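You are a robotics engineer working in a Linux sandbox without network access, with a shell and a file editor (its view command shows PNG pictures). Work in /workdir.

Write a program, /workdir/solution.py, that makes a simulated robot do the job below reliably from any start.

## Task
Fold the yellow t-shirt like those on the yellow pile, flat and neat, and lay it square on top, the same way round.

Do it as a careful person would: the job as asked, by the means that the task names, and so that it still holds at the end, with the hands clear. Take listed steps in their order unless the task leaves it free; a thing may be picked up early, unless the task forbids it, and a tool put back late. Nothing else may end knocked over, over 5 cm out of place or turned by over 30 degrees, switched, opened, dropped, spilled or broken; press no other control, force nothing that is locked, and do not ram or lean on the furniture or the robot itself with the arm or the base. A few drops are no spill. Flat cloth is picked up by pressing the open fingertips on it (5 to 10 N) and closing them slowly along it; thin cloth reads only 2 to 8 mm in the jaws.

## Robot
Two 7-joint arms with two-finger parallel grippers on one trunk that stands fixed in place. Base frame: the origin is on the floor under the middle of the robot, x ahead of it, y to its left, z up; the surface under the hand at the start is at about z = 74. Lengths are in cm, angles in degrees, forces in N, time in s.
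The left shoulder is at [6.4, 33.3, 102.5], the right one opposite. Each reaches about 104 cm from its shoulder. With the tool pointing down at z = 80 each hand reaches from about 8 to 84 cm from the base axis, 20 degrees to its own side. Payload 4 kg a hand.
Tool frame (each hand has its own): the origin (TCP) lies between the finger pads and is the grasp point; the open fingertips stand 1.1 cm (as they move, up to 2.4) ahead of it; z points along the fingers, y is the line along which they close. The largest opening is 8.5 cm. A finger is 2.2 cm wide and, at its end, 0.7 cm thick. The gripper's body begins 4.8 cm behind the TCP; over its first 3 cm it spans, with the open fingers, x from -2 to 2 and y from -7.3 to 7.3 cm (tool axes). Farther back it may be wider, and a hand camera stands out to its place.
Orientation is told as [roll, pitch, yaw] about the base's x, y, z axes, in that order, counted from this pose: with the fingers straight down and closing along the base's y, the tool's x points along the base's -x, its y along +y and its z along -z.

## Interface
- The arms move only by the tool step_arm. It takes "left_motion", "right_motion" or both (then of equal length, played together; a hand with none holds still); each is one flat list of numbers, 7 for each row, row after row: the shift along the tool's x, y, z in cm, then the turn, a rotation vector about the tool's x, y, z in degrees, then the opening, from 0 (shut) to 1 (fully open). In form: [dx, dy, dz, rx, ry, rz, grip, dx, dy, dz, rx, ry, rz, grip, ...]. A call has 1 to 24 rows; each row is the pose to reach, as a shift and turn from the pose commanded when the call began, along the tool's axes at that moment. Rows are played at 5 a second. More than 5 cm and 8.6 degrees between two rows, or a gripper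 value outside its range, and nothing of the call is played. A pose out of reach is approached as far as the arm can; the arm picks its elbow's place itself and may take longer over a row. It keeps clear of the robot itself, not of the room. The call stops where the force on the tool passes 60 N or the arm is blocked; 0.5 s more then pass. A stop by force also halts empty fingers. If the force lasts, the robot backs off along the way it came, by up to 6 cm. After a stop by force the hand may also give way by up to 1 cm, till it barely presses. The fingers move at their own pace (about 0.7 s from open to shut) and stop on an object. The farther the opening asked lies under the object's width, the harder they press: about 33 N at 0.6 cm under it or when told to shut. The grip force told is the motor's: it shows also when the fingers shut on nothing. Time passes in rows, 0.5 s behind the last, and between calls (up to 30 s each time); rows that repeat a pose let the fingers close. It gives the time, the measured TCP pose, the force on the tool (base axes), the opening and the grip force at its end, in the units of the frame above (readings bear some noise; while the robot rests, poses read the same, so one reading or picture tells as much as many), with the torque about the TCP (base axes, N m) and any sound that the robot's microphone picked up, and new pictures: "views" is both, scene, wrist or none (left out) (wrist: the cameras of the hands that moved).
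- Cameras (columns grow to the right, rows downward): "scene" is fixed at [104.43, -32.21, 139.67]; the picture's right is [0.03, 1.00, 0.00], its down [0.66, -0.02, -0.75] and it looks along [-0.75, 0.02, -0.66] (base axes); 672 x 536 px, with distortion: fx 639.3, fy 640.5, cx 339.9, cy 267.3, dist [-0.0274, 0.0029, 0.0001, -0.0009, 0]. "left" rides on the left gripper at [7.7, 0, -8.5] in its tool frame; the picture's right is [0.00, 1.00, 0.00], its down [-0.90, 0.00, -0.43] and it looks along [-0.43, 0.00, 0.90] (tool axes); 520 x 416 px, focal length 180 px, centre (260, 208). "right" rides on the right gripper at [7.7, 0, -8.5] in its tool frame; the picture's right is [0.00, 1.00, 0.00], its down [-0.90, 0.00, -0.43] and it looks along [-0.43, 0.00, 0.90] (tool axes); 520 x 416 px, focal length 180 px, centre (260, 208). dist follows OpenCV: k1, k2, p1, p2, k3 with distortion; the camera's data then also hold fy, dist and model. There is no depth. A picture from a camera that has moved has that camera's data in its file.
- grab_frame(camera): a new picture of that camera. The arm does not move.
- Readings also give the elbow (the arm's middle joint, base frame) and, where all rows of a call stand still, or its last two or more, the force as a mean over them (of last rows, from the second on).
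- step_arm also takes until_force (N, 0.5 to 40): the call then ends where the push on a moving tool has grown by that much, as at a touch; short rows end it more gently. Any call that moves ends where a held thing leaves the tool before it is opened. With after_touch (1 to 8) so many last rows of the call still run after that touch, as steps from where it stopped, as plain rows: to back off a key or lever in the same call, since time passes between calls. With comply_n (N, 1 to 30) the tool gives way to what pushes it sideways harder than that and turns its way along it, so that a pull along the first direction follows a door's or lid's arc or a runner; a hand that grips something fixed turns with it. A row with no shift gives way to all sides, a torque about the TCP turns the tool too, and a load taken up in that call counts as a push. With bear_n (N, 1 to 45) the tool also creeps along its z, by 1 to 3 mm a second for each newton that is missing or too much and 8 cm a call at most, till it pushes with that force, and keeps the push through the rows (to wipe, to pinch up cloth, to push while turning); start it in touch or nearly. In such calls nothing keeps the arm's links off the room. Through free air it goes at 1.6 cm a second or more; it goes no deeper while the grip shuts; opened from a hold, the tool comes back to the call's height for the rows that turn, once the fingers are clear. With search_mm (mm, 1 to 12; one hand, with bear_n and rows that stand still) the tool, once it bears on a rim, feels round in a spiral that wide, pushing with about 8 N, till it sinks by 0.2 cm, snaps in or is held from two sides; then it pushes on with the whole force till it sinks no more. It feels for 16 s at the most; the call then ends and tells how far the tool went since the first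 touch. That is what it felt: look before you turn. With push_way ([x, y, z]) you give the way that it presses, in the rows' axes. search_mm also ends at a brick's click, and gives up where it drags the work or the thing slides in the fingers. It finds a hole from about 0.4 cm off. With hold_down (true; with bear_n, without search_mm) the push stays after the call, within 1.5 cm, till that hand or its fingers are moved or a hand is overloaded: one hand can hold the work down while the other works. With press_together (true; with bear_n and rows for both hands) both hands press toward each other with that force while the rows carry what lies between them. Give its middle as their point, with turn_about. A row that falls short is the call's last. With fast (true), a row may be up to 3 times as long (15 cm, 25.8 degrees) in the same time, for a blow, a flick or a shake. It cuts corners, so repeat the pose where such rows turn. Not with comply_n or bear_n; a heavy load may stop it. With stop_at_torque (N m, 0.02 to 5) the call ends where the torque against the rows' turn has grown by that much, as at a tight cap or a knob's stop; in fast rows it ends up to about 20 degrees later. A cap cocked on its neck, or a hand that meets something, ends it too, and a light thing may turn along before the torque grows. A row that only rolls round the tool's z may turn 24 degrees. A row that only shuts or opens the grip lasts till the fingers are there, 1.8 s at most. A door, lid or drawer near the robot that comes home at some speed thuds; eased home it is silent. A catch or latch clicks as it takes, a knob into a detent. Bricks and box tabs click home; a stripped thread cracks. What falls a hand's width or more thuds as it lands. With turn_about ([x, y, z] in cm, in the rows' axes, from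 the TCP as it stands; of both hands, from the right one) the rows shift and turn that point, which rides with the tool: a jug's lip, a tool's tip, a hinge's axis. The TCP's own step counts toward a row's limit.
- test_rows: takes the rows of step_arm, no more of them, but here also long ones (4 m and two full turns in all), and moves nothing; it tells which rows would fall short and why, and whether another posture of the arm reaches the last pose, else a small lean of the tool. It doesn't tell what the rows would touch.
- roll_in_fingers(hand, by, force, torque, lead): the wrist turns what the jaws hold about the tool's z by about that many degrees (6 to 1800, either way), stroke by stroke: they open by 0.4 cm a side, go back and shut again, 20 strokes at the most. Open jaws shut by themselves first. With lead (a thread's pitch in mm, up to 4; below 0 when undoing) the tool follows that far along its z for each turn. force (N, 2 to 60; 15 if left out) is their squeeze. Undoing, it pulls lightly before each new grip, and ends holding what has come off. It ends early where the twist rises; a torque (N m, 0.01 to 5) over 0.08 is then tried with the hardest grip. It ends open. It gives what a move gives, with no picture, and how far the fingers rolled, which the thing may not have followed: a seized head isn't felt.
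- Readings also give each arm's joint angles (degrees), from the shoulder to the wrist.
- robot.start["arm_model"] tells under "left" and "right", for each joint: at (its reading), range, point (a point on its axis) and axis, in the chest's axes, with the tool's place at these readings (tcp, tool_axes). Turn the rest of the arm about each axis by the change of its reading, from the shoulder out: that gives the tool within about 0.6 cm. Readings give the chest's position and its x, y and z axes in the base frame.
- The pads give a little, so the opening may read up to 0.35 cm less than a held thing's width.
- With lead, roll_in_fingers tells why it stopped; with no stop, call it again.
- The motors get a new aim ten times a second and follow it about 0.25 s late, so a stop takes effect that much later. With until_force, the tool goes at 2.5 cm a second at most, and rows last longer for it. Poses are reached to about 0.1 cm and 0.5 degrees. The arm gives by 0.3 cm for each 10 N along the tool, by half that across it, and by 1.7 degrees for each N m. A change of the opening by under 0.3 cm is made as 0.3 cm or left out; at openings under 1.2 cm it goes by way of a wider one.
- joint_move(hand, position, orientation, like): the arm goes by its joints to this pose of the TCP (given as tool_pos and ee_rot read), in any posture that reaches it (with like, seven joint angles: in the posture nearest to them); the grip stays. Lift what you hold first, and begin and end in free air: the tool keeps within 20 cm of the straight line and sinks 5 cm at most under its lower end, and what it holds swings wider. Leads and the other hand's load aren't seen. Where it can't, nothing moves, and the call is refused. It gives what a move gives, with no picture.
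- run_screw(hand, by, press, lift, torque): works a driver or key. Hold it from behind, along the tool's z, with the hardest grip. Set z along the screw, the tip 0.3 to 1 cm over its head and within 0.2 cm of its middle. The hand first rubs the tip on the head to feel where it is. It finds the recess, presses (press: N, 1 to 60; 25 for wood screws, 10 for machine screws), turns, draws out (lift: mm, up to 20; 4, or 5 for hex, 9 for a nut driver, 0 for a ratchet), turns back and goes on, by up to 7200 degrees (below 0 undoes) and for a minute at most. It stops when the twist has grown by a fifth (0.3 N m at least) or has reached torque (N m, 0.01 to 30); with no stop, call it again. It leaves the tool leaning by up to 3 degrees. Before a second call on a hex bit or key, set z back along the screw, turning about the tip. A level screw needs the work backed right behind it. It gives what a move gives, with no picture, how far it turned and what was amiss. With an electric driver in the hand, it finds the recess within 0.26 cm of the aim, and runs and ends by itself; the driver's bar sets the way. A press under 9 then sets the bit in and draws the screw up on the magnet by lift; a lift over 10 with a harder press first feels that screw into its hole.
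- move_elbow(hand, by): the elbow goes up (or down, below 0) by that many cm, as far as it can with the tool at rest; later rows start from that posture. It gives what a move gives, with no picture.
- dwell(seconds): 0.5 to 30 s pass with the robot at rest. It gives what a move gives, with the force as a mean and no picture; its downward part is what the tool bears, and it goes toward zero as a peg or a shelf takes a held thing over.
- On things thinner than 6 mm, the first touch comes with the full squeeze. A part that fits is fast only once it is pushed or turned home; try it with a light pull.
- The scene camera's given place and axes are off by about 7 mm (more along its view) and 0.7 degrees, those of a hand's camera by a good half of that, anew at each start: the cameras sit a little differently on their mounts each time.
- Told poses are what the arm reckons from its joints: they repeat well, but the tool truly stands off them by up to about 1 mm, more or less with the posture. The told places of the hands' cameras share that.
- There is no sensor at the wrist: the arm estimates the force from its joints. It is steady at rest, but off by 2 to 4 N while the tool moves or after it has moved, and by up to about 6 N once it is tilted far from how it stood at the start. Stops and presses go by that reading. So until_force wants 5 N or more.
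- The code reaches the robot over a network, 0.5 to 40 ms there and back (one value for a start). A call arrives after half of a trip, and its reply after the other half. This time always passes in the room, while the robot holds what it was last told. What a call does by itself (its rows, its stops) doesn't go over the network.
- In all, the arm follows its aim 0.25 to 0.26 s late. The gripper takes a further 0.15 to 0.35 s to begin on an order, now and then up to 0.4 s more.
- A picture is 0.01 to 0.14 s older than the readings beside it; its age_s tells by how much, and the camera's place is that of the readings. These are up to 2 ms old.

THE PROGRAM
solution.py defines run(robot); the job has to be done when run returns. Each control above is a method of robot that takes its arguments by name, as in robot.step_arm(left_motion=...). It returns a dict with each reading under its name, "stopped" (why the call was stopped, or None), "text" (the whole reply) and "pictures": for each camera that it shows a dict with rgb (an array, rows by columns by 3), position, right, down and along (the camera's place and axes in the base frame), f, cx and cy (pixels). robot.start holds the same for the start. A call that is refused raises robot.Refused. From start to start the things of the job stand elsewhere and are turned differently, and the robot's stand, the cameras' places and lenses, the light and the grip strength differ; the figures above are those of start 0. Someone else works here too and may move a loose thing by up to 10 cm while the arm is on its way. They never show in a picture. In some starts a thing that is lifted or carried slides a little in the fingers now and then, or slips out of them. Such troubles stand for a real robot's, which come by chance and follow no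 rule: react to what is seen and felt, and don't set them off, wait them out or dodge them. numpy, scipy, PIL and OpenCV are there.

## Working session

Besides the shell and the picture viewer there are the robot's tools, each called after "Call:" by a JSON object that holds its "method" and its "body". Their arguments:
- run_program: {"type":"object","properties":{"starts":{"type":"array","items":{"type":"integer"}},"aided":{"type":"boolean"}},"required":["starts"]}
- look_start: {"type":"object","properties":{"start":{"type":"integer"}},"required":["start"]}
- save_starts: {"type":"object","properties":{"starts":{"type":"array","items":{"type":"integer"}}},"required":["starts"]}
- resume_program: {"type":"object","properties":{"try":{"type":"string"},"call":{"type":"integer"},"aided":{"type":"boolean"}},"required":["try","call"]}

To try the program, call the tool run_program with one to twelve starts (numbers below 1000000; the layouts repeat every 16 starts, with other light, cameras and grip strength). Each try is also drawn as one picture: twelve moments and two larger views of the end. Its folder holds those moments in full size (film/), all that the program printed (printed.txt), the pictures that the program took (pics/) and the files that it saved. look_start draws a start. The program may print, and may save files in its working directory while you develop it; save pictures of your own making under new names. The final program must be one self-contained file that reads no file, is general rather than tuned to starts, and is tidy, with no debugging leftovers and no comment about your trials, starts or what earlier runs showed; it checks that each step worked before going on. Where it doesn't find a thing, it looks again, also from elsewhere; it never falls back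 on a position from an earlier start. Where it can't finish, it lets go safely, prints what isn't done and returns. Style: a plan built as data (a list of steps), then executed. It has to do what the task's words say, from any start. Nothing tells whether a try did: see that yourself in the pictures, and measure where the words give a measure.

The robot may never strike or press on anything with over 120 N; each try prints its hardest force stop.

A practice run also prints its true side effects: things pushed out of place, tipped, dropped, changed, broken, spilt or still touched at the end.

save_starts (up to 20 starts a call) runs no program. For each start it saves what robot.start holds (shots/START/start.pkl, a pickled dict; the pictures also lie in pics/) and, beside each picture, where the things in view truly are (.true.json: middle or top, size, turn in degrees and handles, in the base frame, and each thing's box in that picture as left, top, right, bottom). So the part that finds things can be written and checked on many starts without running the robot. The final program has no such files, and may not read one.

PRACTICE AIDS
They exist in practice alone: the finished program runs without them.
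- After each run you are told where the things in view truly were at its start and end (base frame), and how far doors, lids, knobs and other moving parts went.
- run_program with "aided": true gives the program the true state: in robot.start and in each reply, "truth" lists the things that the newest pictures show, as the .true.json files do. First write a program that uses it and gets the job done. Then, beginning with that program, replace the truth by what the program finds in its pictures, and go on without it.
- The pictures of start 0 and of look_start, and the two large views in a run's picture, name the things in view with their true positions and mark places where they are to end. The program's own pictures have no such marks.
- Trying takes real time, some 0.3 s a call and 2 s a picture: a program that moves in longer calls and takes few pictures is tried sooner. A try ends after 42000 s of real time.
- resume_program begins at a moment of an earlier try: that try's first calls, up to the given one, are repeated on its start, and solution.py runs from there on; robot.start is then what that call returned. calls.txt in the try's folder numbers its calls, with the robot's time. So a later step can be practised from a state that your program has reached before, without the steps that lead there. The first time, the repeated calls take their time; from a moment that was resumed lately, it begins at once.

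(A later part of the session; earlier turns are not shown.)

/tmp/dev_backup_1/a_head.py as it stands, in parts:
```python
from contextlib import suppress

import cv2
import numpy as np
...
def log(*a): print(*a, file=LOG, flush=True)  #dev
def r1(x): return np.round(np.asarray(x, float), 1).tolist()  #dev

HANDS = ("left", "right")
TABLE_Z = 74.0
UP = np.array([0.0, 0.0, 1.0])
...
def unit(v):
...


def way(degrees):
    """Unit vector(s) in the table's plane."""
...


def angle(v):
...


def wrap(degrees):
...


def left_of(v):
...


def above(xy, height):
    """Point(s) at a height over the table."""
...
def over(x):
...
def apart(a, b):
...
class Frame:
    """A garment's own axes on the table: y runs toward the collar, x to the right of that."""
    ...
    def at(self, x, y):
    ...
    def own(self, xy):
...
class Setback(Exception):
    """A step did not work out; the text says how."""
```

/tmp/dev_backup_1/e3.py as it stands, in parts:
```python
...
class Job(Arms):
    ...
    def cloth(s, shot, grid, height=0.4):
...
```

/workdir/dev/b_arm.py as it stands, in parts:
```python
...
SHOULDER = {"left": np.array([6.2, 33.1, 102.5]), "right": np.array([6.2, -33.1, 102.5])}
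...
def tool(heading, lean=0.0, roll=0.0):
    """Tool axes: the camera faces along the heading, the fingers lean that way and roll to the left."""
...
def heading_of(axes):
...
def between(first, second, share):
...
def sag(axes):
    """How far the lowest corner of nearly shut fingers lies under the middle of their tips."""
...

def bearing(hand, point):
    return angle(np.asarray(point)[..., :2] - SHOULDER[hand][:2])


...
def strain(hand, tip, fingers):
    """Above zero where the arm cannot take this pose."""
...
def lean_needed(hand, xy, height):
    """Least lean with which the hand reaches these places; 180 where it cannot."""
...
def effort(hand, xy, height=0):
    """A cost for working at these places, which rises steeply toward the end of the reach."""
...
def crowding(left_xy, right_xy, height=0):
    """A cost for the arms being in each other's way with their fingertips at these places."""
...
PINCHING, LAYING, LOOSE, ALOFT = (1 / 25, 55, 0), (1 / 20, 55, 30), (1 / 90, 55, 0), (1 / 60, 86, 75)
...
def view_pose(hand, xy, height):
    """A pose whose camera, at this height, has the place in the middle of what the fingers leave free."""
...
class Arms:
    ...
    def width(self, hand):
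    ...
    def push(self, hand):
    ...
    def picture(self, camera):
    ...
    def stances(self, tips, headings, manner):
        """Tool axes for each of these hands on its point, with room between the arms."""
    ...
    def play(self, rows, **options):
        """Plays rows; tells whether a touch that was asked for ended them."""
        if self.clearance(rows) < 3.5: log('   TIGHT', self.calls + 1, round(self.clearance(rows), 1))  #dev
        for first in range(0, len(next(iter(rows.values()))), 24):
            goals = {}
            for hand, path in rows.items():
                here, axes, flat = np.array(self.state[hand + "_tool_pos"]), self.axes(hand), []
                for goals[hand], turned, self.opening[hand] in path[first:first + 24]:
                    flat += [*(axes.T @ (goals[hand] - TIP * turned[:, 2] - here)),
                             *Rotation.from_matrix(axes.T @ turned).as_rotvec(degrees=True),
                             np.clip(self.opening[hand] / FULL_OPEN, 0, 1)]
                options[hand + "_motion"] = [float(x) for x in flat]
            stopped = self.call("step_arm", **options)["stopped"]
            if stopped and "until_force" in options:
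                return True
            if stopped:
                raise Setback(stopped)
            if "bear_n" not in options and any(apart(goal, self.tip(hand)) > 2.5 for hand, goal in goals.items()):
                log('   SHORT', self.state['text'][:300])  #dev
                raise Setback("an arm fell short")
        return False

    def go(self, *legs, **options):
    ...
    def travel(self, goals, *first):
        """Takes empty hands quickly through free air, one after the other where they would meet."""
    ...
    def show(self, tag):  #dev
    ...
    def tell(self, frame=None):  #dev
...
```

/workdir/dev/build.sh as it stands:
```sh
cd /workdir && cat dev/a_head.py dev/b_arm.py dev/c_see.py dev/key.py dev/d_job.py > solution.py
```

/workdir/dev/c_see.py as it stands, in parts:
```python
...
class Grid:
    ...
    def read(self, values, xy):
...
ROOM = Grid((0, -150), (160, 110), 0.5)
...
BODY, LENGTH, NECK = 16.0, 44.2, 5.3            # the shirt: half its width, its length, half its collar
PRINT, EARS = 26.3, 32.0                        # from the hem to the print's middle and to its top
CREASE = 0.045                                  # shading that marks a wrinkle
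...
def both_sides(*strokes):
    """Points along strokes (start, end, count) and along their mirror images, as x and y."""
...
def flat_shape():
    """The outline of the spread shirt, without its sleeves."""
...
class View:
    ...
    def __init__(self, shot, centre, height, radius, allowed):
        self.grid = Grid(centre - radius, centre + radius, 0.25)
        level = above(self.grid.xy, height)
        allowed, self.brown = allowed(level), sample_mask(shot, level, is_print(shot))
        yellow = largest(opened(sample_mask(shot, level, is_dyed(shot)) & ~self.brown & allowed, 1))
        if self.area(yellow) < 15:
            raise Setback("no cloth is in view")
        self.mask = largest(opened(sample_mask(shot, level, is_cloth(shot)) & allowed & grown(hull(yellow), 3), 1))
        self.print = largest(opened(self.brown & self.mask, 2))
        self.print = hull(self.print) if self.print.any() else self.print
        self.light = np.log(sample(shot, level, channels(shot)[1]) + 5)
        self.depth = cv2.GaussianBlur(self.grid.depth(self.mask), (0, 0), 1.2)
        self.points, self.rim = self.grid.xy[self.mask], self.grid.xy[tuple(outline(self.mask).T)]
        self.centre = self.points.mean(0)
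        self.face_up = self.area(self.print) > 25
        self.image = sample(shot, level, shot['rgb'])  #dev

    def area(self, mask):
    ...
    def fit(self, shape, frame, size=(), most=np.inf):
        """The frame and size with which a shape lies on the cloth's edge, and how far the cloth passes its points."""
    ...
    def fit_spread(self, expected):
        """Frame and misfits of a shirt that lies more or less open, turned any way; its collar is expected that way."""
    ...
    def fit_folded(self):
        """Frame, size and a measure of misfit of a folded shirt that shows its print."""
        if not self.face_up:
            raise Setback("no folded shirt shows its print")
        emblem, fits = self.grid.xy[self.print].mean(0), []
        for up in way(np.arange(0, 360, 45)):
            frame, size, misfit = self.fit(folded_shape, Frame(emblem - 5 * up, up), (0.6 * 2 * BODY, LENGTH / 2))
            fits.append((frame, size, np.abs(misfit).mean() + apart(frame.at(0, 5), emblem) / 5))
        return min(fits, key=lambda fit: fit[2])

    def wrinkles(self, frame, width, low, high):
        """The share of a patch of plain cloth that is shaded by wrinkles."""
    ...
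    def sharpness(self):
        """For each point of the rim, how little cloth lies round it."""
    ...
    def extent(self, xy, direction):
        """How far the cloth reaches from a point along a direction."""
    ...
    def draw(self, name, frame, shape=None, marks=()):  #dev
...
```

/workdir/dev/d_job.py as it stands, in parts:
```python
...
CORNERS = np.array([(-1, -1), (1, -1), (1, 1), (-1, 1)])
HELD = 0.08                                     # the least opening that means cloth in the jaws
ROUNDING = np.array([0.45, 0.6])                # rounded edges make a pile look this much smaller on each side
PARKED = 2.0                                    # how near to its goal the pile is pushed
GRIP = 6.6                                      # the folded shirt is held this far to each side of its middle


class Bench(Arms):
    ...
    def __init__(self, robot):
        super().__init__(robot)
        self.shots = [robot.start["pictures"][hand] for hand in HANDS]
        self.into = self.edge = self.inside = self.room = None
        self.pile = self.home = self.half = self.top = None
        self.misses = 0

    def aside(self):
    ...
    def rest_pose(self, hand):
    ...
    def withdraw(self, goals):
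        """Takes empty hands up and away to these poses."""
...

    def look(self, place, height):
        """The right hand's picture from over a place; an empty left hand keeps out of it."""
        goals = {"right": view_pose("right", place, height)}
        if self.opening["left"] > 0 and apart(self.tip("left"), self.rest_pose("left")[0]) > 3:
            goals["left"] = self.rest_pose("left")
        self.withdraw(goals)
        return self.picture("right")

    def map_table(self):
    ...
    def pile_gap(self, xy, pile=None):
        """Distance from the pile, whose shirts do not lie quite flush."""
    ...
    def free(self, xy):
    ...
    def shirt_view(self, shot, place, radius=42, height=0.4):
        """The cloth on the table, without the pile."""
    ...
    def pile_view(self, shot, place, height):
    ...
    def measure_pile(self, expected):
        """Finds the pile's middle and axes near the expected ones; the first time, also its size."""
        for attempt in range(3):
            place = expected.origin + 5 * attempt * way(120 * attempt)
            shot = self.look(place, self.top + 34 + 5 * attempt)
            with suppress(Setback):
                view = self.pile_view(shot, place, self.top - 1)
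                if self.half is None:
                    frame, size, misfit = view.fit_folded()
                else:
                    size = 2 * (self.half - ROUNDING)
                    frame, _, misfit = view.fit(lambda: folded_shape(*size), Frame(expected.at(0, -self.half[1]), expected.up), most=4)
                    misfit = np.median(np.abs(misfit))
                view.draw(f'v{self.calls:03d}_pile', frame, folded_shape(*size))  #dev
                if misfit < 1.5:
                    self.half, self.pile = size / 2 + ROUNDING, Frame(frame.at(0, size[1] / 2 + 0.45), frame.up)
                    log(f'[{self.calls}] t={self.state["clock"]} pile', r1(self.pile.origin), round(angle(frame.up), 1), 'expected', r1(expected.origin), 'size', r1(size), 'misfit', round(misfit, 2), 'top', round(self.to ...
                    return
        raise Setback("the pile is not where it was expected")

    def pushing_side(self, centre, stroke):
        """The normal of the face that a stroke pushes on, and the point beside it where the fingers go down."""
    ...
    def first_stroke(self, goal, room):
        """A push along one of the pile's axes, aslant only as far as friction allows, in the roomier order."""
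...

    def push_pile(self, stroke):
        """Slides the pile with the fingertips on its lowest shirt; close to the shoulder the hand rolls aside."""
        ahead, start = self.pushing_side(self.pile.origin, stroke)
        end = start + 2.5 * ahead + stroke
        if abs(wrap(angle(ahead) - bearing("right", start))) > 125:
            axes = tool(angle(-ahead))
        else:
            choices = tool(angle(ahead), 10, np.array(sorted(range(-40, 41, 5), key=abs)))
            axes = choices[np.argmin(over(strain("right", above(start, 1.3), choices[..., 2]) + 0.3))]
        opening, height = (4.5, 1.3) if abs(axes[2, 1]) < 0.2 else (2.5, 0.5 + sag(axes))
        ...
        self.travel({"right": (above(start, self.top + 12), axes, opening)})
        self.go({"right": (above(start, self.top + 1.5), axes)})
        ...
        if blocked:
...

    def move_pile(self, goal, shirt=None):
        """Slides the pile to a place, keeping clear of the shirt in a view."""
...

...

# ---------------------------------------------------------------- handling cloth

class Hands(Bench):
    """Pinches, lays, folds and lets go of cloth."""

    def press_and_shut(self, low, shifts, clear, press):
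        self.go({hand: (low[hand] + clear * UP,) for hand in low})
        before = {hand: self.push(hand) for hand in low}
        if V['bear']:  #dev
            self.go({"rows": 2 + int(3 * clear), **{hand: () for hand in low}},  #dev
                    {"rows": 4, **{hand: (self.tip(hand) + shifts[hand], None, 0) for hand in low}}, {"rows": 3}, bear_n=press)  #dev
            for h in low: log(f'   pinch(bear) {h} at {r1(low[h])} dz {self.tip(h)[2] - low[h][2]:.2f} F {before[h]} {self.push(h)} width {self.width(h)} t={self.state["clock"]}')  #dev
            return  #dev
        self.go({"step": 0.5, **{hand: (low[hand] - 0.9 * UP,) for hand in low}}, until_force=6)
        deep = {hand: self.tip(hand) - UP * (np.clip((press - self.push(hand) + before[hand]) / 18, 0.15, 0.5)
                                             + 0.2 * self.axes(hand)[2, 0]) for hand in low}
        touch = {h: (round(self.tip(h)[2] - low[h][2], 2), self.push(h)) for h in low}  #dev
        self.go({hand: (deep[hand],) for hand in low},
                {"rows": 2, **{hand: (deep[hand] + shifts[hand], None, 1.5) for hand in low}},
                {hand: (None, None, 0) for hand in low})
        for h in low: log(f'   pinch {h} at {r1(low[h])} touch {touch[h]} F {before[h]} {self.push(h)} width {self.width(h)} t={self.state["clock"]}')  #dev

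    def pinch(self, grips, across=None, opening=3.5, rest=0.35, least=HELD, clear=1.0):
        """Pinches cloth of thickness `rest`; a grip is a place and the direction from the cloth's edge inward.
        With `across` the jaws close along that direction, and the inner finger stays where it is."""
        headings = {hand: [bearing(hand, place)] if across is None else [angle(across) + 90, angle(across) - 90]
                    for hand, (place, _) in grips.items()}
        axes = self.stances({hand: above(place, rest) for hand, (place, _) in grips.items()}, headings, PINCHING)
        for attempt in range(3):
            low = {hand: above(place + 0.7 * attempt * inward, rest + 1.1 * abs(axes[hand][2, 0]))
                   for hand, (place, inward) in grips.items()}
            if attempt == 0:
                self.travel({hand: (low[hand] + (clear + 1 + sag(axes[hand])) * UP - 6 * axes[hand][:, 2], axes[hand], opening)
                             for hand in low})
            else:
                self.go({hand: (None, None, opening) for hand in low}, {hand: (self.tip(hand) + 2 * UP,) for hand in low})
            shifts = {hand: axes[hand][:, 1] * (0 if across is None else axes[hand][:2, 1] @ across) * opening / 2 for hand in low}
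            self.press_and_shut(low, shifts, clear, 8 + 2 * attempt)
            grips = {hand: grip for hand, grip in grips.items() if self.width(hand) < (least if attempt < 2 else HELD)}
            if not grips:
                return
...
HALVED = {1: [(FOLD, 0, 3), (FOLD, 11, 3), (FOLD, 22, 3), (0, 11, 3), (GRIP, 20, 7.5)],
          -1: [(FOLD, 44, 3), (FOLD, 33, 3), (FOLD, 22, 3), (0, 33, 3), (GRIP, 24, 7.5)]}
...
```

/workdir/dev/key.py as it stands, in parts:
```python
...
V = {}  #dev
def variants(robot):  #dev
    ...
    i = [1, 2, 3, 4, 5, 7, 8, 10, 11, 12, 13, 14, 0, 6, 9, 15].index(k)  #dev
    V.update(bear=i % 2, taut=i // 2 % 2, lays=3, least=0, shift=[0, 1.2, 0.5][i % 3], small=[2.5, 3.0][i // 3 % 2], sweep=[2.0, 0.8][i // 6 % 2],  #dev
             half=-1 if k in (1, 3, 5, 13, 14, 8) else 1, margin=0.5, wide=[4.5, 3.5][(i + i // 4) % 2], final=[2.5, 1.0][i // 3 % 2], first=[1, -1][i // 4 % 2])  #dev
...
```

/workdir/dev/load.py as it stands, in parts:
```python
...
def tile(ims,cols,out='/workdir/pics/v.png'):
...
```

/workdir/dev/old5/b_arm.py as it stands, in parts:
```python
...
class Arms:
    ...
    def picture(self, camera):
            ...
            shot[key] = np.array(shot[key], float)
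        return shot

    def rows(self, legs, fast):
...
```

View /workdir/pics/v.png

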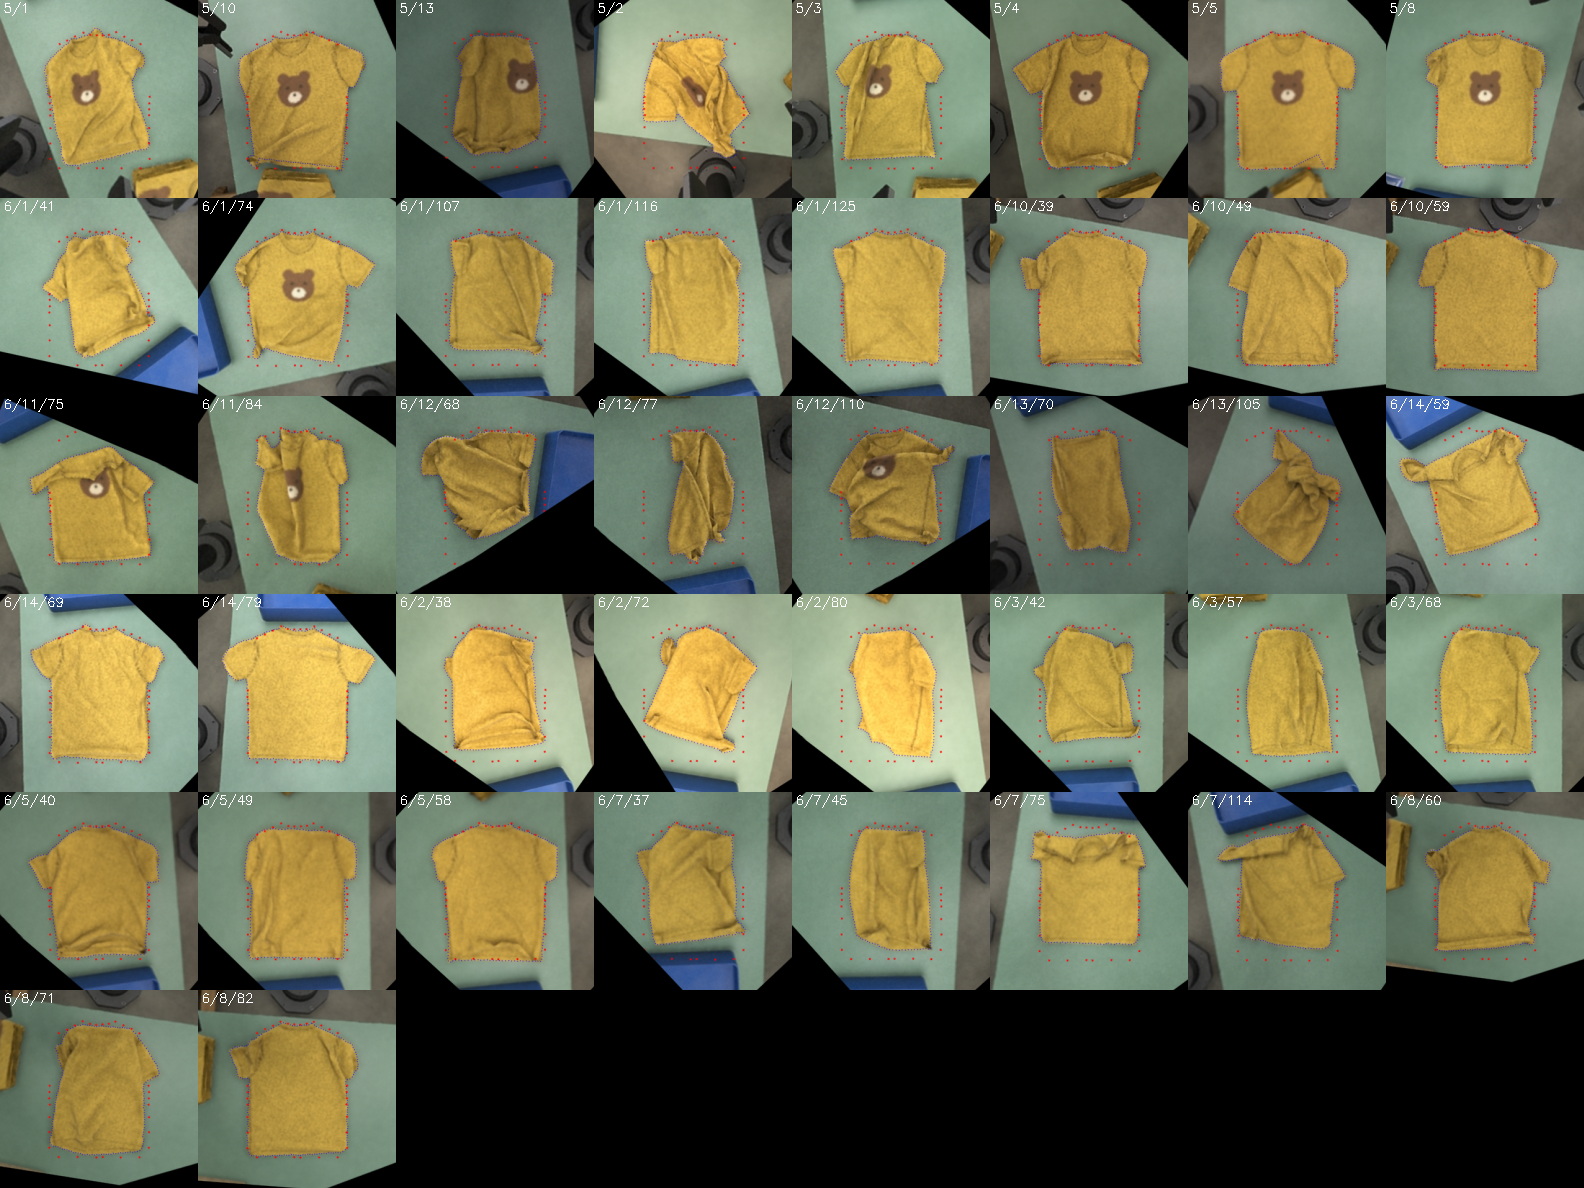

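```bash
cd /workdir; grep -h "   pinch [lr]" runs/006_start*/log.txt | awk '{w=$(NF-1); if (w<0.17) print}' | cut -c1-140; echo; python3 - <<'EOF'
import re,glob,numpy as np
R=[]
for f in glob.glob('/workdir/runs/006_start*/log.txt'):
    for l in open(f):
        m=re.match(r'\s+pinch (\w)\w+ at (\[.*?\]) touch \((?:np.float64\()?(\S+?)\)?, (\S+)\) F (\S+) (\S+) width (\S+)',l)
        if m: R.append((m[1]=='l',eval(m[2])[2]-74,float(m[3]),float(m[4])-float(m[5]),float(m[6])-float(m[5]),float(m[7])))
R=np.array(R,float)
for h in (1,0):
    A=R[R[:,0]==h]; print('L' if h else 'R',len(A)); 
    for j,n in enumerate(['z','dz','Ftouch','Fend','w']): print('  ',n,np.percentile(A[:,j+1],[0,10,50,90,100]).round(2))
EOF
grep -h "tauten" runs/006_start*/log.txt | cut -c1-110 | head -30
```

```text
   pinch left at [79.6, -16.7, 75.3] touch (np.float64(-0.62), 0.2) F 0.7 6.1 width 0.0 t=399.3
   pinch left at [79.1, -17.2, 75.3] touch (np.float64(-0.59), 2.8) F -0.4 6.3 width 0.0 t=405.2
   pinch left at [78.5, -17.7, 75.3] touch (np.float64(-0.61), 1.2) F 0.1 8.2 width 0.0 t=411.1
   pinch left at [74.5, -23.2, 74.9] touch (np.float64(-0.08), 3.9) F 1.8 6.8 width 0.0 t=97.5
   pinch left at [74.0, -23.8, 74.9] touch (np.float64(0.06), 4.6) F 1.3 8.1 width 0.16 t=105.4
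   pinch left at [61.8, -42.4, 75.1] touch (np.float64(0.14), 2.0) F 0.4 5.5 width 0.0 t=101.4
   pinch left at [62.4, -42.1, 75.1] touch (np.float64(0.15), 2.8) F 0.0 7.6 width 0.15 t=109.0

L 32
   z [0.5  0.81 1.1  1.3  1.6 ]
   dz [-0.62 -0.49 -0.12  0.1   0.16]
   Ftouch [-1.5  -0.43  1.65  3.29  5.5 ]
   Fend [2.1  4.36 5.7  7.69 9.6 ]
   w [0.   0.   0.32 0.61 0.71]
R 54
   z [0.4 0.4 0.5 1.  1.4]
   dz [-0.39 -0.26 -0.08  0.12  0.19]
   Ftouch [-1.2   0.5   1.6   3.17  4.1 ]
   Fend [ 2.6   4.86  6.3   9.37 12.2 ]
   w [0.19 0.25 0.4  0.63 0.77]
   tauten 24.8 -> 29.8 taut True F [-2.6, -0.5, -0.3] [2.9, 2.5, 0.5]
   tauten 15.7 -> 20.2 taut False F [-1.7, -1.9, 1.3] [-2.4, 5.4, -0.3]
   tauten 24.6 -> 30.7 taut False F [-0.5, -0.7, 1.2] [-0.2, 2.0, 0.6]
   tauten 15.8 -> 20.9 taut True F [-4.0, -1.4, 0.7] [3.3, 2.1, 1.9]
   tauten 29.3 -> 32.0 taut False F [-1.9, -1.3, -1.1] [0.0, 1.6, 2.6]
   tauten 31.2 -> 32.0 taut False F [1.4, -1.0, -0.8] [1.3, 1.1, -1.3]
   tauten 18.5 -> 21.8 taut True F [2.5, -2.2, -2.7] [-0.4, 1.0, -1.6]
   tauten 32.6 -> 35.9 taut False F [1.6, 0.8, -1.2] [-0.7, -2.5, 0.6]
   tauten 26.1 -> 31.7 taut False F [-2.5, -2.2, -0.2] [1.7, 4.5, -1.5]
   tauten 7.9 -> 10.7 taut True F [1.9, -3.1, 0.1] [-0.4, 2.5, -0.9]
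   tauten 23.3 -> 26.6 taut False F [1.5, -2.5, -0.7] [-2.6, 1.5, 0.0]
   tauten 27.2 -> 31.5 taut True F [-2.9, -2.7, 0.1] [1.8, 0.5, 3.1]
   tauten 13.5 -> 17.0 taut False F [1.6, -5.4, -2.8] [-1.4, 1.9, 1.1]
   tauten 24.3 -> 29.4 taut False F [0.7, -3.5, -1.2] [1.8, 0.8, -0.7]
```

```bash
cd /workdir; grep -h "SETBACK" runs/006_start*/log.txt | sort | uniq -c | cut -c1-170; python3 - <<'EOF'
s=open('dev/d_job.py').read()
bench=s[:s.index('# ---------------------------------------------------------------- handling cloth')]

bench=bench.replace('''PARKED = 2.0                                    # how near to its goal the pile is pushed
GRIP = 6.6                                      # the folded shirt is held this far to each side of its middle
''','''PARKED = 2.0                                    # how near to its goal the pile is pushed
''')
bench=bench.replace('''        self.pile = self.home = self.half = self.top = None
''','''        self.pile = self.home = self.half = self.top = None
        self.overlap = np.zeros(2)              # how far a shirt laid on the pile shifts the middle of its outline
''')
bench=bench.replace('''                    self.half, self.pile = size / 2 + ROUNDING, Frame(frame.at(0, size[1] / 2 + 0.45), frame.up)
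''','''                    self.half = size / 2 + ROUNDING
                    self.pile = Frame(frame.at(*((0, size[1] / 2 + 0.45) - self.overlap)), frame.up)
''')
bench=bench.replace('''                    return
        raise Setback("the pile is not where it was expected")''','''                    return shot
        raise Setback("the pile is not where it was expected")''')
a=bench.index('    def push_pile(self, stroke):'); b=bench.index('    def move_pile(')
bench=bench[:a]+'''    @staticmethod
    def pushing_pose(place, ahead, backward):
        """Both fingertips stand at the lowest shirt; close to the shoulder the hand rolls aside, and one pushes."""
        choices = tool(angle(ahead), 10, np.array(sorted(range(-40, 41, 5), key=abs)))
        axes = choices[np.argmin(over(strain("right", above(place, 1.3), choices[..., 2]) + 0.3))]
        if backward or abs(axes[2, 1]) < 0.2:
            return above(place, 1.3), tool(angle(-ahead)) if backward else axes, 4.5
        return above(place + 1.6 * np.sign(axes[2, 1]) * axes[:2, 1], 0.5 + sag(axes)), axes, 2.5

    def push_pile(self, stroke):
        """Slides the pile with the fingertips on its lowest shirt."""
        ahead, start = self.pushing_side(self.pile.origin, stroke)
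        backward = abs(wrap(angle(ahead) - bearing("right", start))) > 125
        for extra in (0, 2.5):
            tip, axes, opening = self.pushing_pose(start - extra * ahead, ahead, backward)
            log('   push', r1(self.pile.own(self.pile.origin + stroke)), 'from', r1(start), 'roll', round(np.degrees(np.arcsin(axes[2, 1]))), 'lean', round(np.degrees(np.arcsin(axes[2, 0]))))  #dev
            self.withdraw({"right": (above(tip[:2], self.top + 13), axes, opening)})
            self.go({"right": (above(tip[:2], self.top + 3), axes)})
            self.go({"right": (tip, axes), "step": 0.5}, until_force=8)
            raised = self.tip("right")[2] - tip[2]
            if raised < 0.7:
                break
        else:
            raise Setback("there is no room for the fingers beside the pile")
        poses = [self.pushing_pose(start + 2.5 * ahead + share * stroke, ahead, backward) for share in (0, 0.3, 0.6, 1)]
        blocked = self.go(*[{"right": (tip + raised * UP, *rest), "step": 0.5} for tip, *rest in poses], until_force=20)
        self.show(f'pushed, blocked {blocked}'); self.picture('scene')  #dev
        reached = self.tip("right")
        with suppress(Setback):                 # losing touch with the pile may end this move early
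            self.go({"right": (reached + np.r_[-2 * ahead, 1],), "rows": 2})
        self.measure_pile(Frame(self.pile.origin + stroke + (reached - poses[-1][0])[:2], self.pile.up))
        if blocked:
            raise Setback("the pile does not slide")

'''+bench[b:]
a=bench.index('    def move_pile(')
bench=bench[:a]+'''    def move_pile(self, goal, shirt=None, near=PARKED):
        """Slides the pile to a place, keeping clear of the shirt in a view."""
        room = self.room if shirt is None else np.minimum(self.room, 4 - shirt.grid.read(shirt.depth, ROOM.xy))
        for _ in range(6):
            if apart(self.pile.origin, goal) < near:
                return
            self.push_pile(self.first_stroke(goal, room))
        raise Setback("the pile does not go where it is pushed")

    def return_pile(self):
        self.move_pile(self.home.origin, near=3)
        if abs(wrap(angle(self.pile.up) - angle(self.home.up))) > 25:
            print("The pile stands turned against how it stood.")


'''
rest='''# ---------------------------------------------------------------- handling cloth

@dataclass
class Grip:
    """A place to pinch, and the direction from the cloth's edge inward."""
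    place: np.ndarray
    inward: np.ndarray
    headings: tuple = ()                        # where the hand may face; if given, only the outer finger gathers
    opening: float = 3.2
    step: float = 0.0                           # the outer finger stands this much lower than the inner one
    least: float = 0.17                         # the opening that means a good hold


def facing(direction):
    """The headings of a hand whose jaws close across this direction."""
    return angle(direction), angle(-direction)


def ramp(drop, drag):
    """The way (distance from its end, height) along which cloth that hangs down by `drop` is laid and dragged."""
    return [(drop + drag, drop + 3), (drop - 3, drop - 4)]


class Hands(Bench):
    """Pinches, lays and lets go of cloth."""

    def holding(self):
        return [hand for hand in HANDS if self.opening[hand] == 0 and self.width(hand) >= HELD]

    def check_hold(self, hands):
        if not set(hands) <= set(self.holding()):
            raise Setback("the cloth has slipped from the fingers")

    def press_and_shut(self, low, shifts, clear, press):
        self.go({hand: (low[hand] + clear * UP,) for hand in low})
        before = {hand: self.push(hand) for hand in low}
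        self.go({"step": 0.5, **{hand: (low[hand] - 0.9 * UP,) for hand in low}}, until_force=6)

        def deeper(hand, least):
            return self.tip(hand) - UP * np.clip((press - self.push(hand) + before[hand]) / 18, least, 0.5)

        touch = {h: (round(float(self.tip(h)[2] - low[h][2]), 2), self.push(h)) for h in low}  #dev
        self.go({hand: (deeper(hand, 0.15) - 0.2 * abs(self.axes(hand)[2, 0]) * UP,) for hand in low})
        mid = {h: self.push(h) for h in low}  #dev
        deep = {hand: deeper(hand, 0) for hand in low}
        self.go({hand: (deep[hand],) for hand in low},
                {"rows": 3, **{hand: (deep[hand] + shifts[hand], None, 1.5) for hand in low}},
                {hand: (None, None, 0) for hand in low}, {hand: (deep[hand] + shifts[hand] + 2.5 * UP,) for hand in low})
        for h in low: log(f'   pinch {h} at {r1(low[h])} head {wrap(heading_of(self.axes(h))):.0f} lean {np.degrees(np.arcsin(self.axes(h)[2,0])):.0f} shift {np.linalg.norm(shifts[h]):.1f} touch {touch[h]} F {before[h]} {mid[h]} width {self.width(h)} t={self.state["clock"]}')  #dev

    def pinch(self, grips, rest=0.35, clear=1.0):
        """Pinches cloth that lies `rest` high and lifts it a little."""
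        axes = self.stances({hand: above(grip.place, rest) for hand, grip in grips.items()},
                            {hand: grip.headings or [bearing(hand, grip.place)] for hand, grip in grips.items()}, PINCHING)
        shifts = {}
        for hand, grip in grips.items():
            along = axes[hand][:2, 1] @ grip.inward * bool(grip.headings)
            shifts[hand] = axes[hand][:, 1] * along * grip.opening / 2
            axes[hand] = axes[hand] @ Rotation.from_euler("x", -along * grip.step / (grip.opening + 0.7)).as_matrix()
        for attempt in range(3):
            low = {hand: above(grip.place + 0.7 * attempt * grip.inward, rest - grip.step / 2) + heel(axes[hand])
                   for hand, grip in grips.items()}
            if attempt == 0:
                self.travel({hand: (low[hand] + (clear + 1 + sag(axes[hand])) * UP - 6 * axes[hand][:, 2], axes[hand], grip.opening)
                             for hand, grip in grips.items()})
            else:
                self.go({hand: (low[hand] + clear * UP,) for hand in low},
                        {hand: (None, None, grip.opening) for hand, grip in grips.items()})
            self.press_and_shut(low, shifts, clear, 8 + attempt)
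            grips = {hand: grip for hand, grip in grips.items() if self.width(hand) < (grip.least if attempt < 2 else HELD)}
            if not grips:
                return
        raise Setback("the fingers found no hold")

    def tauten(self, more):
        """Draws the hands apart, by `more` at most, until the cloth between them pulls; gives the span to keep."""
        left, right = (self.tip(hand)[:2] for hand in HANDS)
        self.go({hand: (above(self.tip(hand)[:2], 11),) for hand in HANDS})
        out = unit(right - left) * np.clip(49 - apart(left, right), 1, more) / 2
        taut = self.go({"step": 0.35, "left": (above(left - out, 11),), "right": (above(right + out, 11),)}, until_force=6)
        log(f'   tauten {apart(left, right):.1f} -> {apart(self.tip("left"), self.tip("right")):.1f} taut {taut} F {self.state["left_force"]} {self.state["right_force"]} w {self.width("left")} {self.width("right")}')  #dev
        self.check_hold(HANDS)
        return apart(self.tip("left"), self.tip("right")) - 0.7 * taut

    def lay(self, ends, trail, path, rest, manner, support=0.0, pace=3.5):
        """Hangs what both hands hold at the start of a path (see ramp) and lays it down along that,
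        so that it trails from the hands, which come to `ends`, in the direction `trail`."""
        left, right = (self.tip(hand) for hand in HANDS)
        line, middle = ends["right"] - ends["left"], (ends["left"] + ends["right"]) / 2
        turn = wrap(angle(line) - angle(right - left))
        low = self.stances({hand: above(ends[hand], support + rest) for hand in HANDS},
                           {hand: [heading_of(self.axes(hand)) + turn] for hand in HANDS}, manner)
        start, goal = (left + right) / 2, above(middle + trail * path[0][0], support + path[0][1])
        high = self.stances({hand: goal + np.r_[ends[hand] - middle, 0] for hand in HANDS},
                            {hand: [heading_of(low[hand])] for hand in HANDS}, ALOFT)
        legs = []
        for rise, share, step in ((0.45, 0.2, 4.5), (0.95, 0.55, 4.5), (1, 1, pace + 1)):
            centre = start + (goal - start) * (share, share, rise)
            span = np.interp(rise, (0, 1), (apart(left[:2], right[:2]), np.linalg.norm(line)))
            half = np.r_[way(angle(line) - turn * (1 - share)) * span / 2, 0]
            legs.append({"step": step, **{hand: (centre + sign * half, between(self.axes(hand), high[hand], share))
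                                          for hand, sign in zip(HANDS, (-1, 1))}})
        legs.append({"rows": round(11 / pace)})
        if support: self.go(*legs); legs = []; self.picture('scene'); self.picture('left'); self.picture('right'); self.show('hanging')  #dev
        for back, height in path[1:] + [(3, rest + 2), (0, rest)]:
            share = 1 - (height - rest) / path[0][1]
            legs.append({"step": pace if back else pace / 2,
                         **{hand: (above(ends[hand] + trail * back, support + height + share * sag(low[hand])),
                                   between(high[hand], low[hand], share)) for hand in HANDS}})
            if support and back > 15: self.go(*legs); legs = []; self.picture('scene'); self.picture('left'); self.picture('right')  #dev
        self.go(*legs)
        self.show(f'laid, turn {turn:.0f}')  #dev
        self.check_hold(HANDS)

    def let_go(self, strokes, opening=3.2):
        """Opens, the finger on the cloth's side staying where it is, smooths the pinched edge by a stroke, and rises."""
        jaws = {hand: self.axes(hand)[:, 1] * (1, 1, 0) for hand in strokes}
        wide = {hand: self.tip(hand) + jaws[hand] * (jaws[hand][:2] @ unit(strokes[hand])) * opening / 2 for hand in strokes}
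        ends = {hand: wide[hand] + np.r_[strokes[hand], 0.1] for hand in strokes}
        self.go({hand: (None, None, 1.4) for hand in strokes}, {"rows": 2, **{hand: (wide[hand], None, opening) for hand in strokes}},
                {"step": 1.5, **{hand: (ends[hand],) for hand in strokes}},
                {hand: (ends[hand] + 4 * UP - 3 * self.axes(hand)[:, 2],) for hand in strokes})


# ---------------------------------------------------------------- the job

HALF = 22.0                                     # from the hem to the cross fold
WIDTH = 17.8                                    # of the folded shirt
LINE = 1.3 - WIDTH / 2                          # the halved shirt is carried along this line
ZIGZAG = [(-2, 35), (WIDTH - 1.2, WIDTH - 1.5), (8.5, 10.5)]

# Where the hands work on the shirt, in its axes: the left hand, the right hand, their height.
FLAT_STATIONS = [((-8.5, 36), (-2, -3), 0), ((-12, 34), (-13, 6), 0), ((-14, 3), (14, 3), 0), ((-14, 52), (14, 52), 44),
                 ((-13, 39), (13, 39), 0), ((-13, -9), (13, -9), 42), ((-14.5, HALF), (14.5, HALF), 0)]
DIAGONAL_STATIONS = [((23, 0), (-23, 0), 0), ((23, 34), (-23, 34), 30)]
CORNER_STATION = {"left": ((23, 0), (12, 27), 0), "right": ((-12, 27), (-23, 0), 0)}
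HALVED_STATIONS = [((-14.5, HALF), (14.5, HALF), 0), ((-14.5, 48), (14.5, 48), 25), ((LINE, HALF + 2), (LINE, 41), 0)]
PILE_STATIONS = [((LINE, -9.5), (LINE, 7), 7.5), ((WIDTH / 2, -9.5), (WIDTH / 2, 7), 23)]

# Points of the shirt's right half, and the free room that the cloth or a hand needs there.
FLAT_ROOM = [(0, 0, 3), (BODY, 0, 3), (BODY, 15, 3), (22.5, 33, 1.5), (12, 42, 3), (0, LENGTH, 3), (4, 15, 3), (7, 29, 3),
             (14, 2, 7.5), (13, 39, 7.5), (10, 50, 0), (10, -6, 0)]
DIAGONAL_ROOM = [(23, 0, 8), (0, 0, 3), (0, 14, 3), (20, 14, 2), (10, 27, 6)]
HALVED_ROOM = [(0, HALF, 3), (14.5, HALF, 7.5), (22.5, 33, 1), (8, 33, 3), (BODY, LENGTH, 3), (7, LENGTH, 7.5), (12, 49, 0)]


def cramping(frames, needs, room, most=np.inf):
    """A cost for shirts in these frames lacking the free room that they need."""
    return sum(over(min(need, most) - room(frames.at(sign * x, y))) ** 2 / 4 for x, y, need in needs for sign in (-1, 1))


def reaching(frames, stations):
    """A cost for the arms reaching the stations in these frames."""
    return sum(effort(hand, frames.at(*at), height) for *ats, height in stations for hand, at in zip(HANDS, ats))


def other(hand):
    return HANDS[hand == "left"]


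class Job(Hands):
    """The steps of the plan."""

    def __init__(self, robot):
        super().__init__(robot)
        self.place = self.spot = self.parking = self.waiting = None
        self.shirt = self.view = self.trail = self.edges = None
        self.at_hem = set()                     # the hands that hold a corner of the hem

    def rank(self, frames, stations, needs, cost, count):
        """The best frames to work in and their costs, by reach, by the room on the table and between the arms."""
        cost = (cost + reaching(frames, stations) / 3 + cramping(frames, needs, lambda xy: ROOM.read(self.room, xy))
                + 2 * cramping(frames, needs, lambda xy: ROOM.read(self.inside, xy), 3))
        best = np.argsort(cost)[:count]
        frames = Frame(frames.origin[best], frames.up[best])
        return frames, cost[best] + sum(crowding(frames.at(*left), frames.at(*right), height) for left, right, height in stations) / 3

    def best_frame(self, frames, stations, needs, cost):
        frames, cost = self.rank(frames, stations, needs, cost + cramping(frames, needs, self.pile_gap), 200)
        log(f'   best frame cost {cost.min():.1f}')  #dev
        return Frame(frames.origin[np.argmin(cost)], frames.up[np.argmin(cost)])

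    def frames(self, y, turns):
        """Frames with the point (0, y) anywhere on the table's near part, their collars turned so far from straight in."""
        points = ROOM.xy[::4, ::4][(self.inside[::4, ::4] > 2) & (self.room[::4, ::4] > 3)]
        points = points[apart(points, SHOULDER["left"][:2]) < 110]
        ups = np.tile(way(angle(self.into) + turns), (len(points), 1))
        return Frame(np.repeat(points, len(turns), 0) - y * ups, ups)

    def parkings(self):
        """Places for the pile where both hands reach over it, and their costs."""
        centres = ROOM.xy[::3, ::3][self.inside[::3, ::3] > 8]
        centres = np.r_[[self.pile.origin], centres[apart(centres, self.pile.origin) < 45]]
        pile, (x, y) = Frame(centres, self.pile.up), self.pile.own(centres)
        corners = np.array([pile.at(*corner) for corner in CORNERS * self.half])
        cost = (reaching(pile, PILE_STATIONS) + over(26 - apart(pile.at(0, -self.half[1] - 3.3), SHOULDER["right"][:2])) ** 2 / 12
                + over(14 - ROOM.read(self.inside, centres)) ** 2 / 6 + (over(3 - ROOM.read(self.room, corners)) ** 2).sum(0)
                + np.hypot(x, y) / 15 + 1.5 * (np.hypot(x, y) > 0) + (np.minimum(np.abs(x), np.abs(y)) > np.hypot(x, y) / 5))
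        best = np.argsort(cost)[:200]
        return centres[best], cost[best]

    def choose_places(self):
        """Chooses where to spread the shirt, where the pile takes it, and where the pile waits until then."""
        self.view = self.shirt_view(self.shots[-1], self.pile.origin + 25 * left_of(self.into), 60, 1.5)
        self.place = self.view.centre
        spots, spot_cost = self.rank(self.frames(LENGTH / 2, np.arange(0, 151, 5)), FLAT_STATIONS, FLAT_ROOM, 0, 2000)
        centres, parking_cost = self.parkings()
        parked = Frame(centres, self.pile.up)
        early = (cramping(spots, FLAT_ROOM, lambda xy: self.pile_gap(xy[:, None], parked))
                 + over(2 - self.pile_gap(self.view.rim[::6, None], parked).min(0)) ** 2 / 2)
        late = cramping(spots, FLAT_ROOM, self.pile_gap)[:, None] + 0.5 + early / 20
        cost = spot_cost[:, None] + parking_cost + np.minimum(early, late)
        best = spot, parking = np.unravel_index(np.argmin(cost), cost.shape)
        self.spot, self.parking = Frame(spots.origin[spot], spots.up[spot]), centres[parking]
        self.waiting = self.parking if early[best] < late[best] else self.pile.origin
        log(f'   PLACES spot {self.uv(self.spot.at(0, 22))} up {wrap(angle(self.spot.up) - angle(self.into)):.0f} cost {spot_cost[spot]:.1f}; pile {self.uv(self.pile.origin)} up {wrap(angle(self.pile.up) - angle(self.into)):.0f} to {self.uv(self.parking)} own {r1(self.pile.own(self.parking))} cost {parking_cost[parking]:.1f} lean {lean_needed("left", parked.at(LINE, -9.5)[parking], 7.5)}; early {early[best]:.1f} late {late[best]:.1f}')  #dev

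    def uv(self, p): return r1([(p - SHOULDER["left"][:2]) @ -left_of(self.into), p @ self.into - self.edge])  #dev
  #dev
    def clear_place(self):
        self.move_pile(self.waiting, self.view)

    def look_at_shirt(self, height=52, level=0.4):
        self.view = self.shirt_view(self.look(self.place, height), self.place, height=level)
        return self.view

    def find_shirt(self):
        for attempt in range(5):
            place = self.place if attempt == 0 else self.spot.at(0, LENGTH / 2) + 20 * (attempt - 1) / 3 * way(120 * attempt)
            with suppress(Setback):
                view = self.shirt_view(self.look(place, 40 if attempt == 0 else 55), place, 60)
                self.place = view.centre
                return view if apart(view.centre, place) < 8 else self.look_at_shirt(46)
        raise Setback("the shirt is not on the table")

    def take_tip(self):
        """The right hand takes the heap's sharpest tip, or its own shoulder of a shirt that lies open."""
        view = self.find_shirt()
        scores = view.sharpness()
        if view.area(view.mask) > 850:
            scores = -apart(view.rim, view.fit_spread(self.spot.up)[0].at(8 if view.face_up else -8, LENGTH)) / 20
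        point, inward = view.grip(scores - over(effort("right", view.rim) - 2) / 10 - over(5 - self.free(view.rim)) / 30
                                  - over(1.5 - ROOM.read(self.inside, view.rim)))
        view.draw(f'v{self.calls:03d}_tip', self.spot, marks=[point]); self.tell(self.spot)  #dev
        self.at_hem = set()
        self.pinch({"right": Grip(point + 1.8 * inward, inward, opening=3.5)}, clear=2.5)

    def draw_out(self):
        """Hangs the shirt from one hand and draws it out on the table; the other hand takes its far end."""
        holder = self.holding()[0]
        taker = other(holder)
        first, last = (self.spot.at(-10, 47), self.spot.at(-2, -3))[::1 if holder == "right" else -1]
        top, tail = above(first, 52), first + 0.22 * (last - first)
        self.place = self.spot.at(0, LENGTH / 2)
        self.go({holder: (above(self.tip(holder)[:2], np.clip(self.tip(holder)[2] - TABLE_Z + 14, 0, 52)),)},
                {holder: (top, tool(bearing(holder, top)))}, {"rows": 2}, {holder: (above(last, 11), tool(bearing(holder, last)))})
        self.check_hold([holder])
        self.travel({taker: view_pose(taker, tail, 30)})
        view = self.shirt_view(self.picture(taker), tail, 24)
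        point, inward = view.grip(apart(view.rim, last))
        view.draw(f'v{self.calls:03d}_tail', self.spot, marks=[point]); self.tell(self.spot)  #dev
        if effort(taker, point) > 50 or ROOM.read(self.inside, point) < 0:
            raise Setback("the shirt's far end is out of reach")
        self.at_hem = {holder if holder in self.at_hem else taker}
        self.pinch({taker: Grip(point + 1.8 * inward, inward, opening=3.5)})

    def open_out(self):
        """Lays the shirt by its diagonal, which bares the other corner of the hem; the hand at the shoulder takes that."""
        (keeper,) = self.at_hem
        taker, span = other(keeper), self.tauten(12)
        x, y, turn = (a.ravel() for a in np.meshgrid(np.arange(-14, 23, 3), np.arange(14, 42, 3), np.arange(-70, 31, 10)))
        frame = self.best_frame(Frame(self.spot.at(x, y), way(angle(-self.spot.up) + turn)), DIAGONAL_STATIONS + [CORNER_STATION[keeper]],
                                DIAGONAL_ROOM, np.hypot(x - 10, y - 26) / 15 + np.abs(turn + 20) / 30)
        ends = {"left": frame.at(span / 2, 0), "right": frame.at(-span / 2, 0)}
        held, along = ends[keeper], unit(ends[taker] - ends[keeper])
        self.lay(ends, frame.up, ramp(27, 7), 1.3, LOOSE)
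        self.let_go({taker: -frame.up})
        place = held + 17 * along + 17 * frame.up
        view = self.shirt_view(self.look(place, 44, taker), place)
        point, inward = view.grip(view.rim @ (0.94 * frame.up - 0.34 * along) - 9 * over(apart(view.rim, held) - 34))
        view.draw(f'v{self.calls:03d}_corner', self.spot, marks=[point]); self.tell(self.spot); log('   corner', r1(self.spot.own(point)), round(apart(point, held), 1))  #dev
        if apart(point, held) < 16 or ROOM.read(self.inside, point) < 0 or effort(taker, point) > 50:
            raise Setback("the hem's other corner does not show")
        self.at_hem = set(HANDS)
        self.pinch({taker: Grip(point + 2 * inward, inward, opening=3.5)})

    def lay_flat(self):
        """Lays the shirt, held by its hem or by its shoulders, face up on the working place."""
        span = self.tauten(14)
        y, self.trail = (3.5, self.spot.up) if self.at_hem else (LENGTH - 5, -self.spot.up)
        self.lay({"left": self.spot.at(-span / 2, y), "right": self.spot.at(span / 2, y)}, self.trail, ramp(LENGTH - 3.5, 8), 0.9, LOOSE)
        self.let_go({hand: -1.5 * self.trail for hand in HANDS})
        self.place = self.spot.at(0, LENGTH / 2)

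    def end_grips(self, hem):
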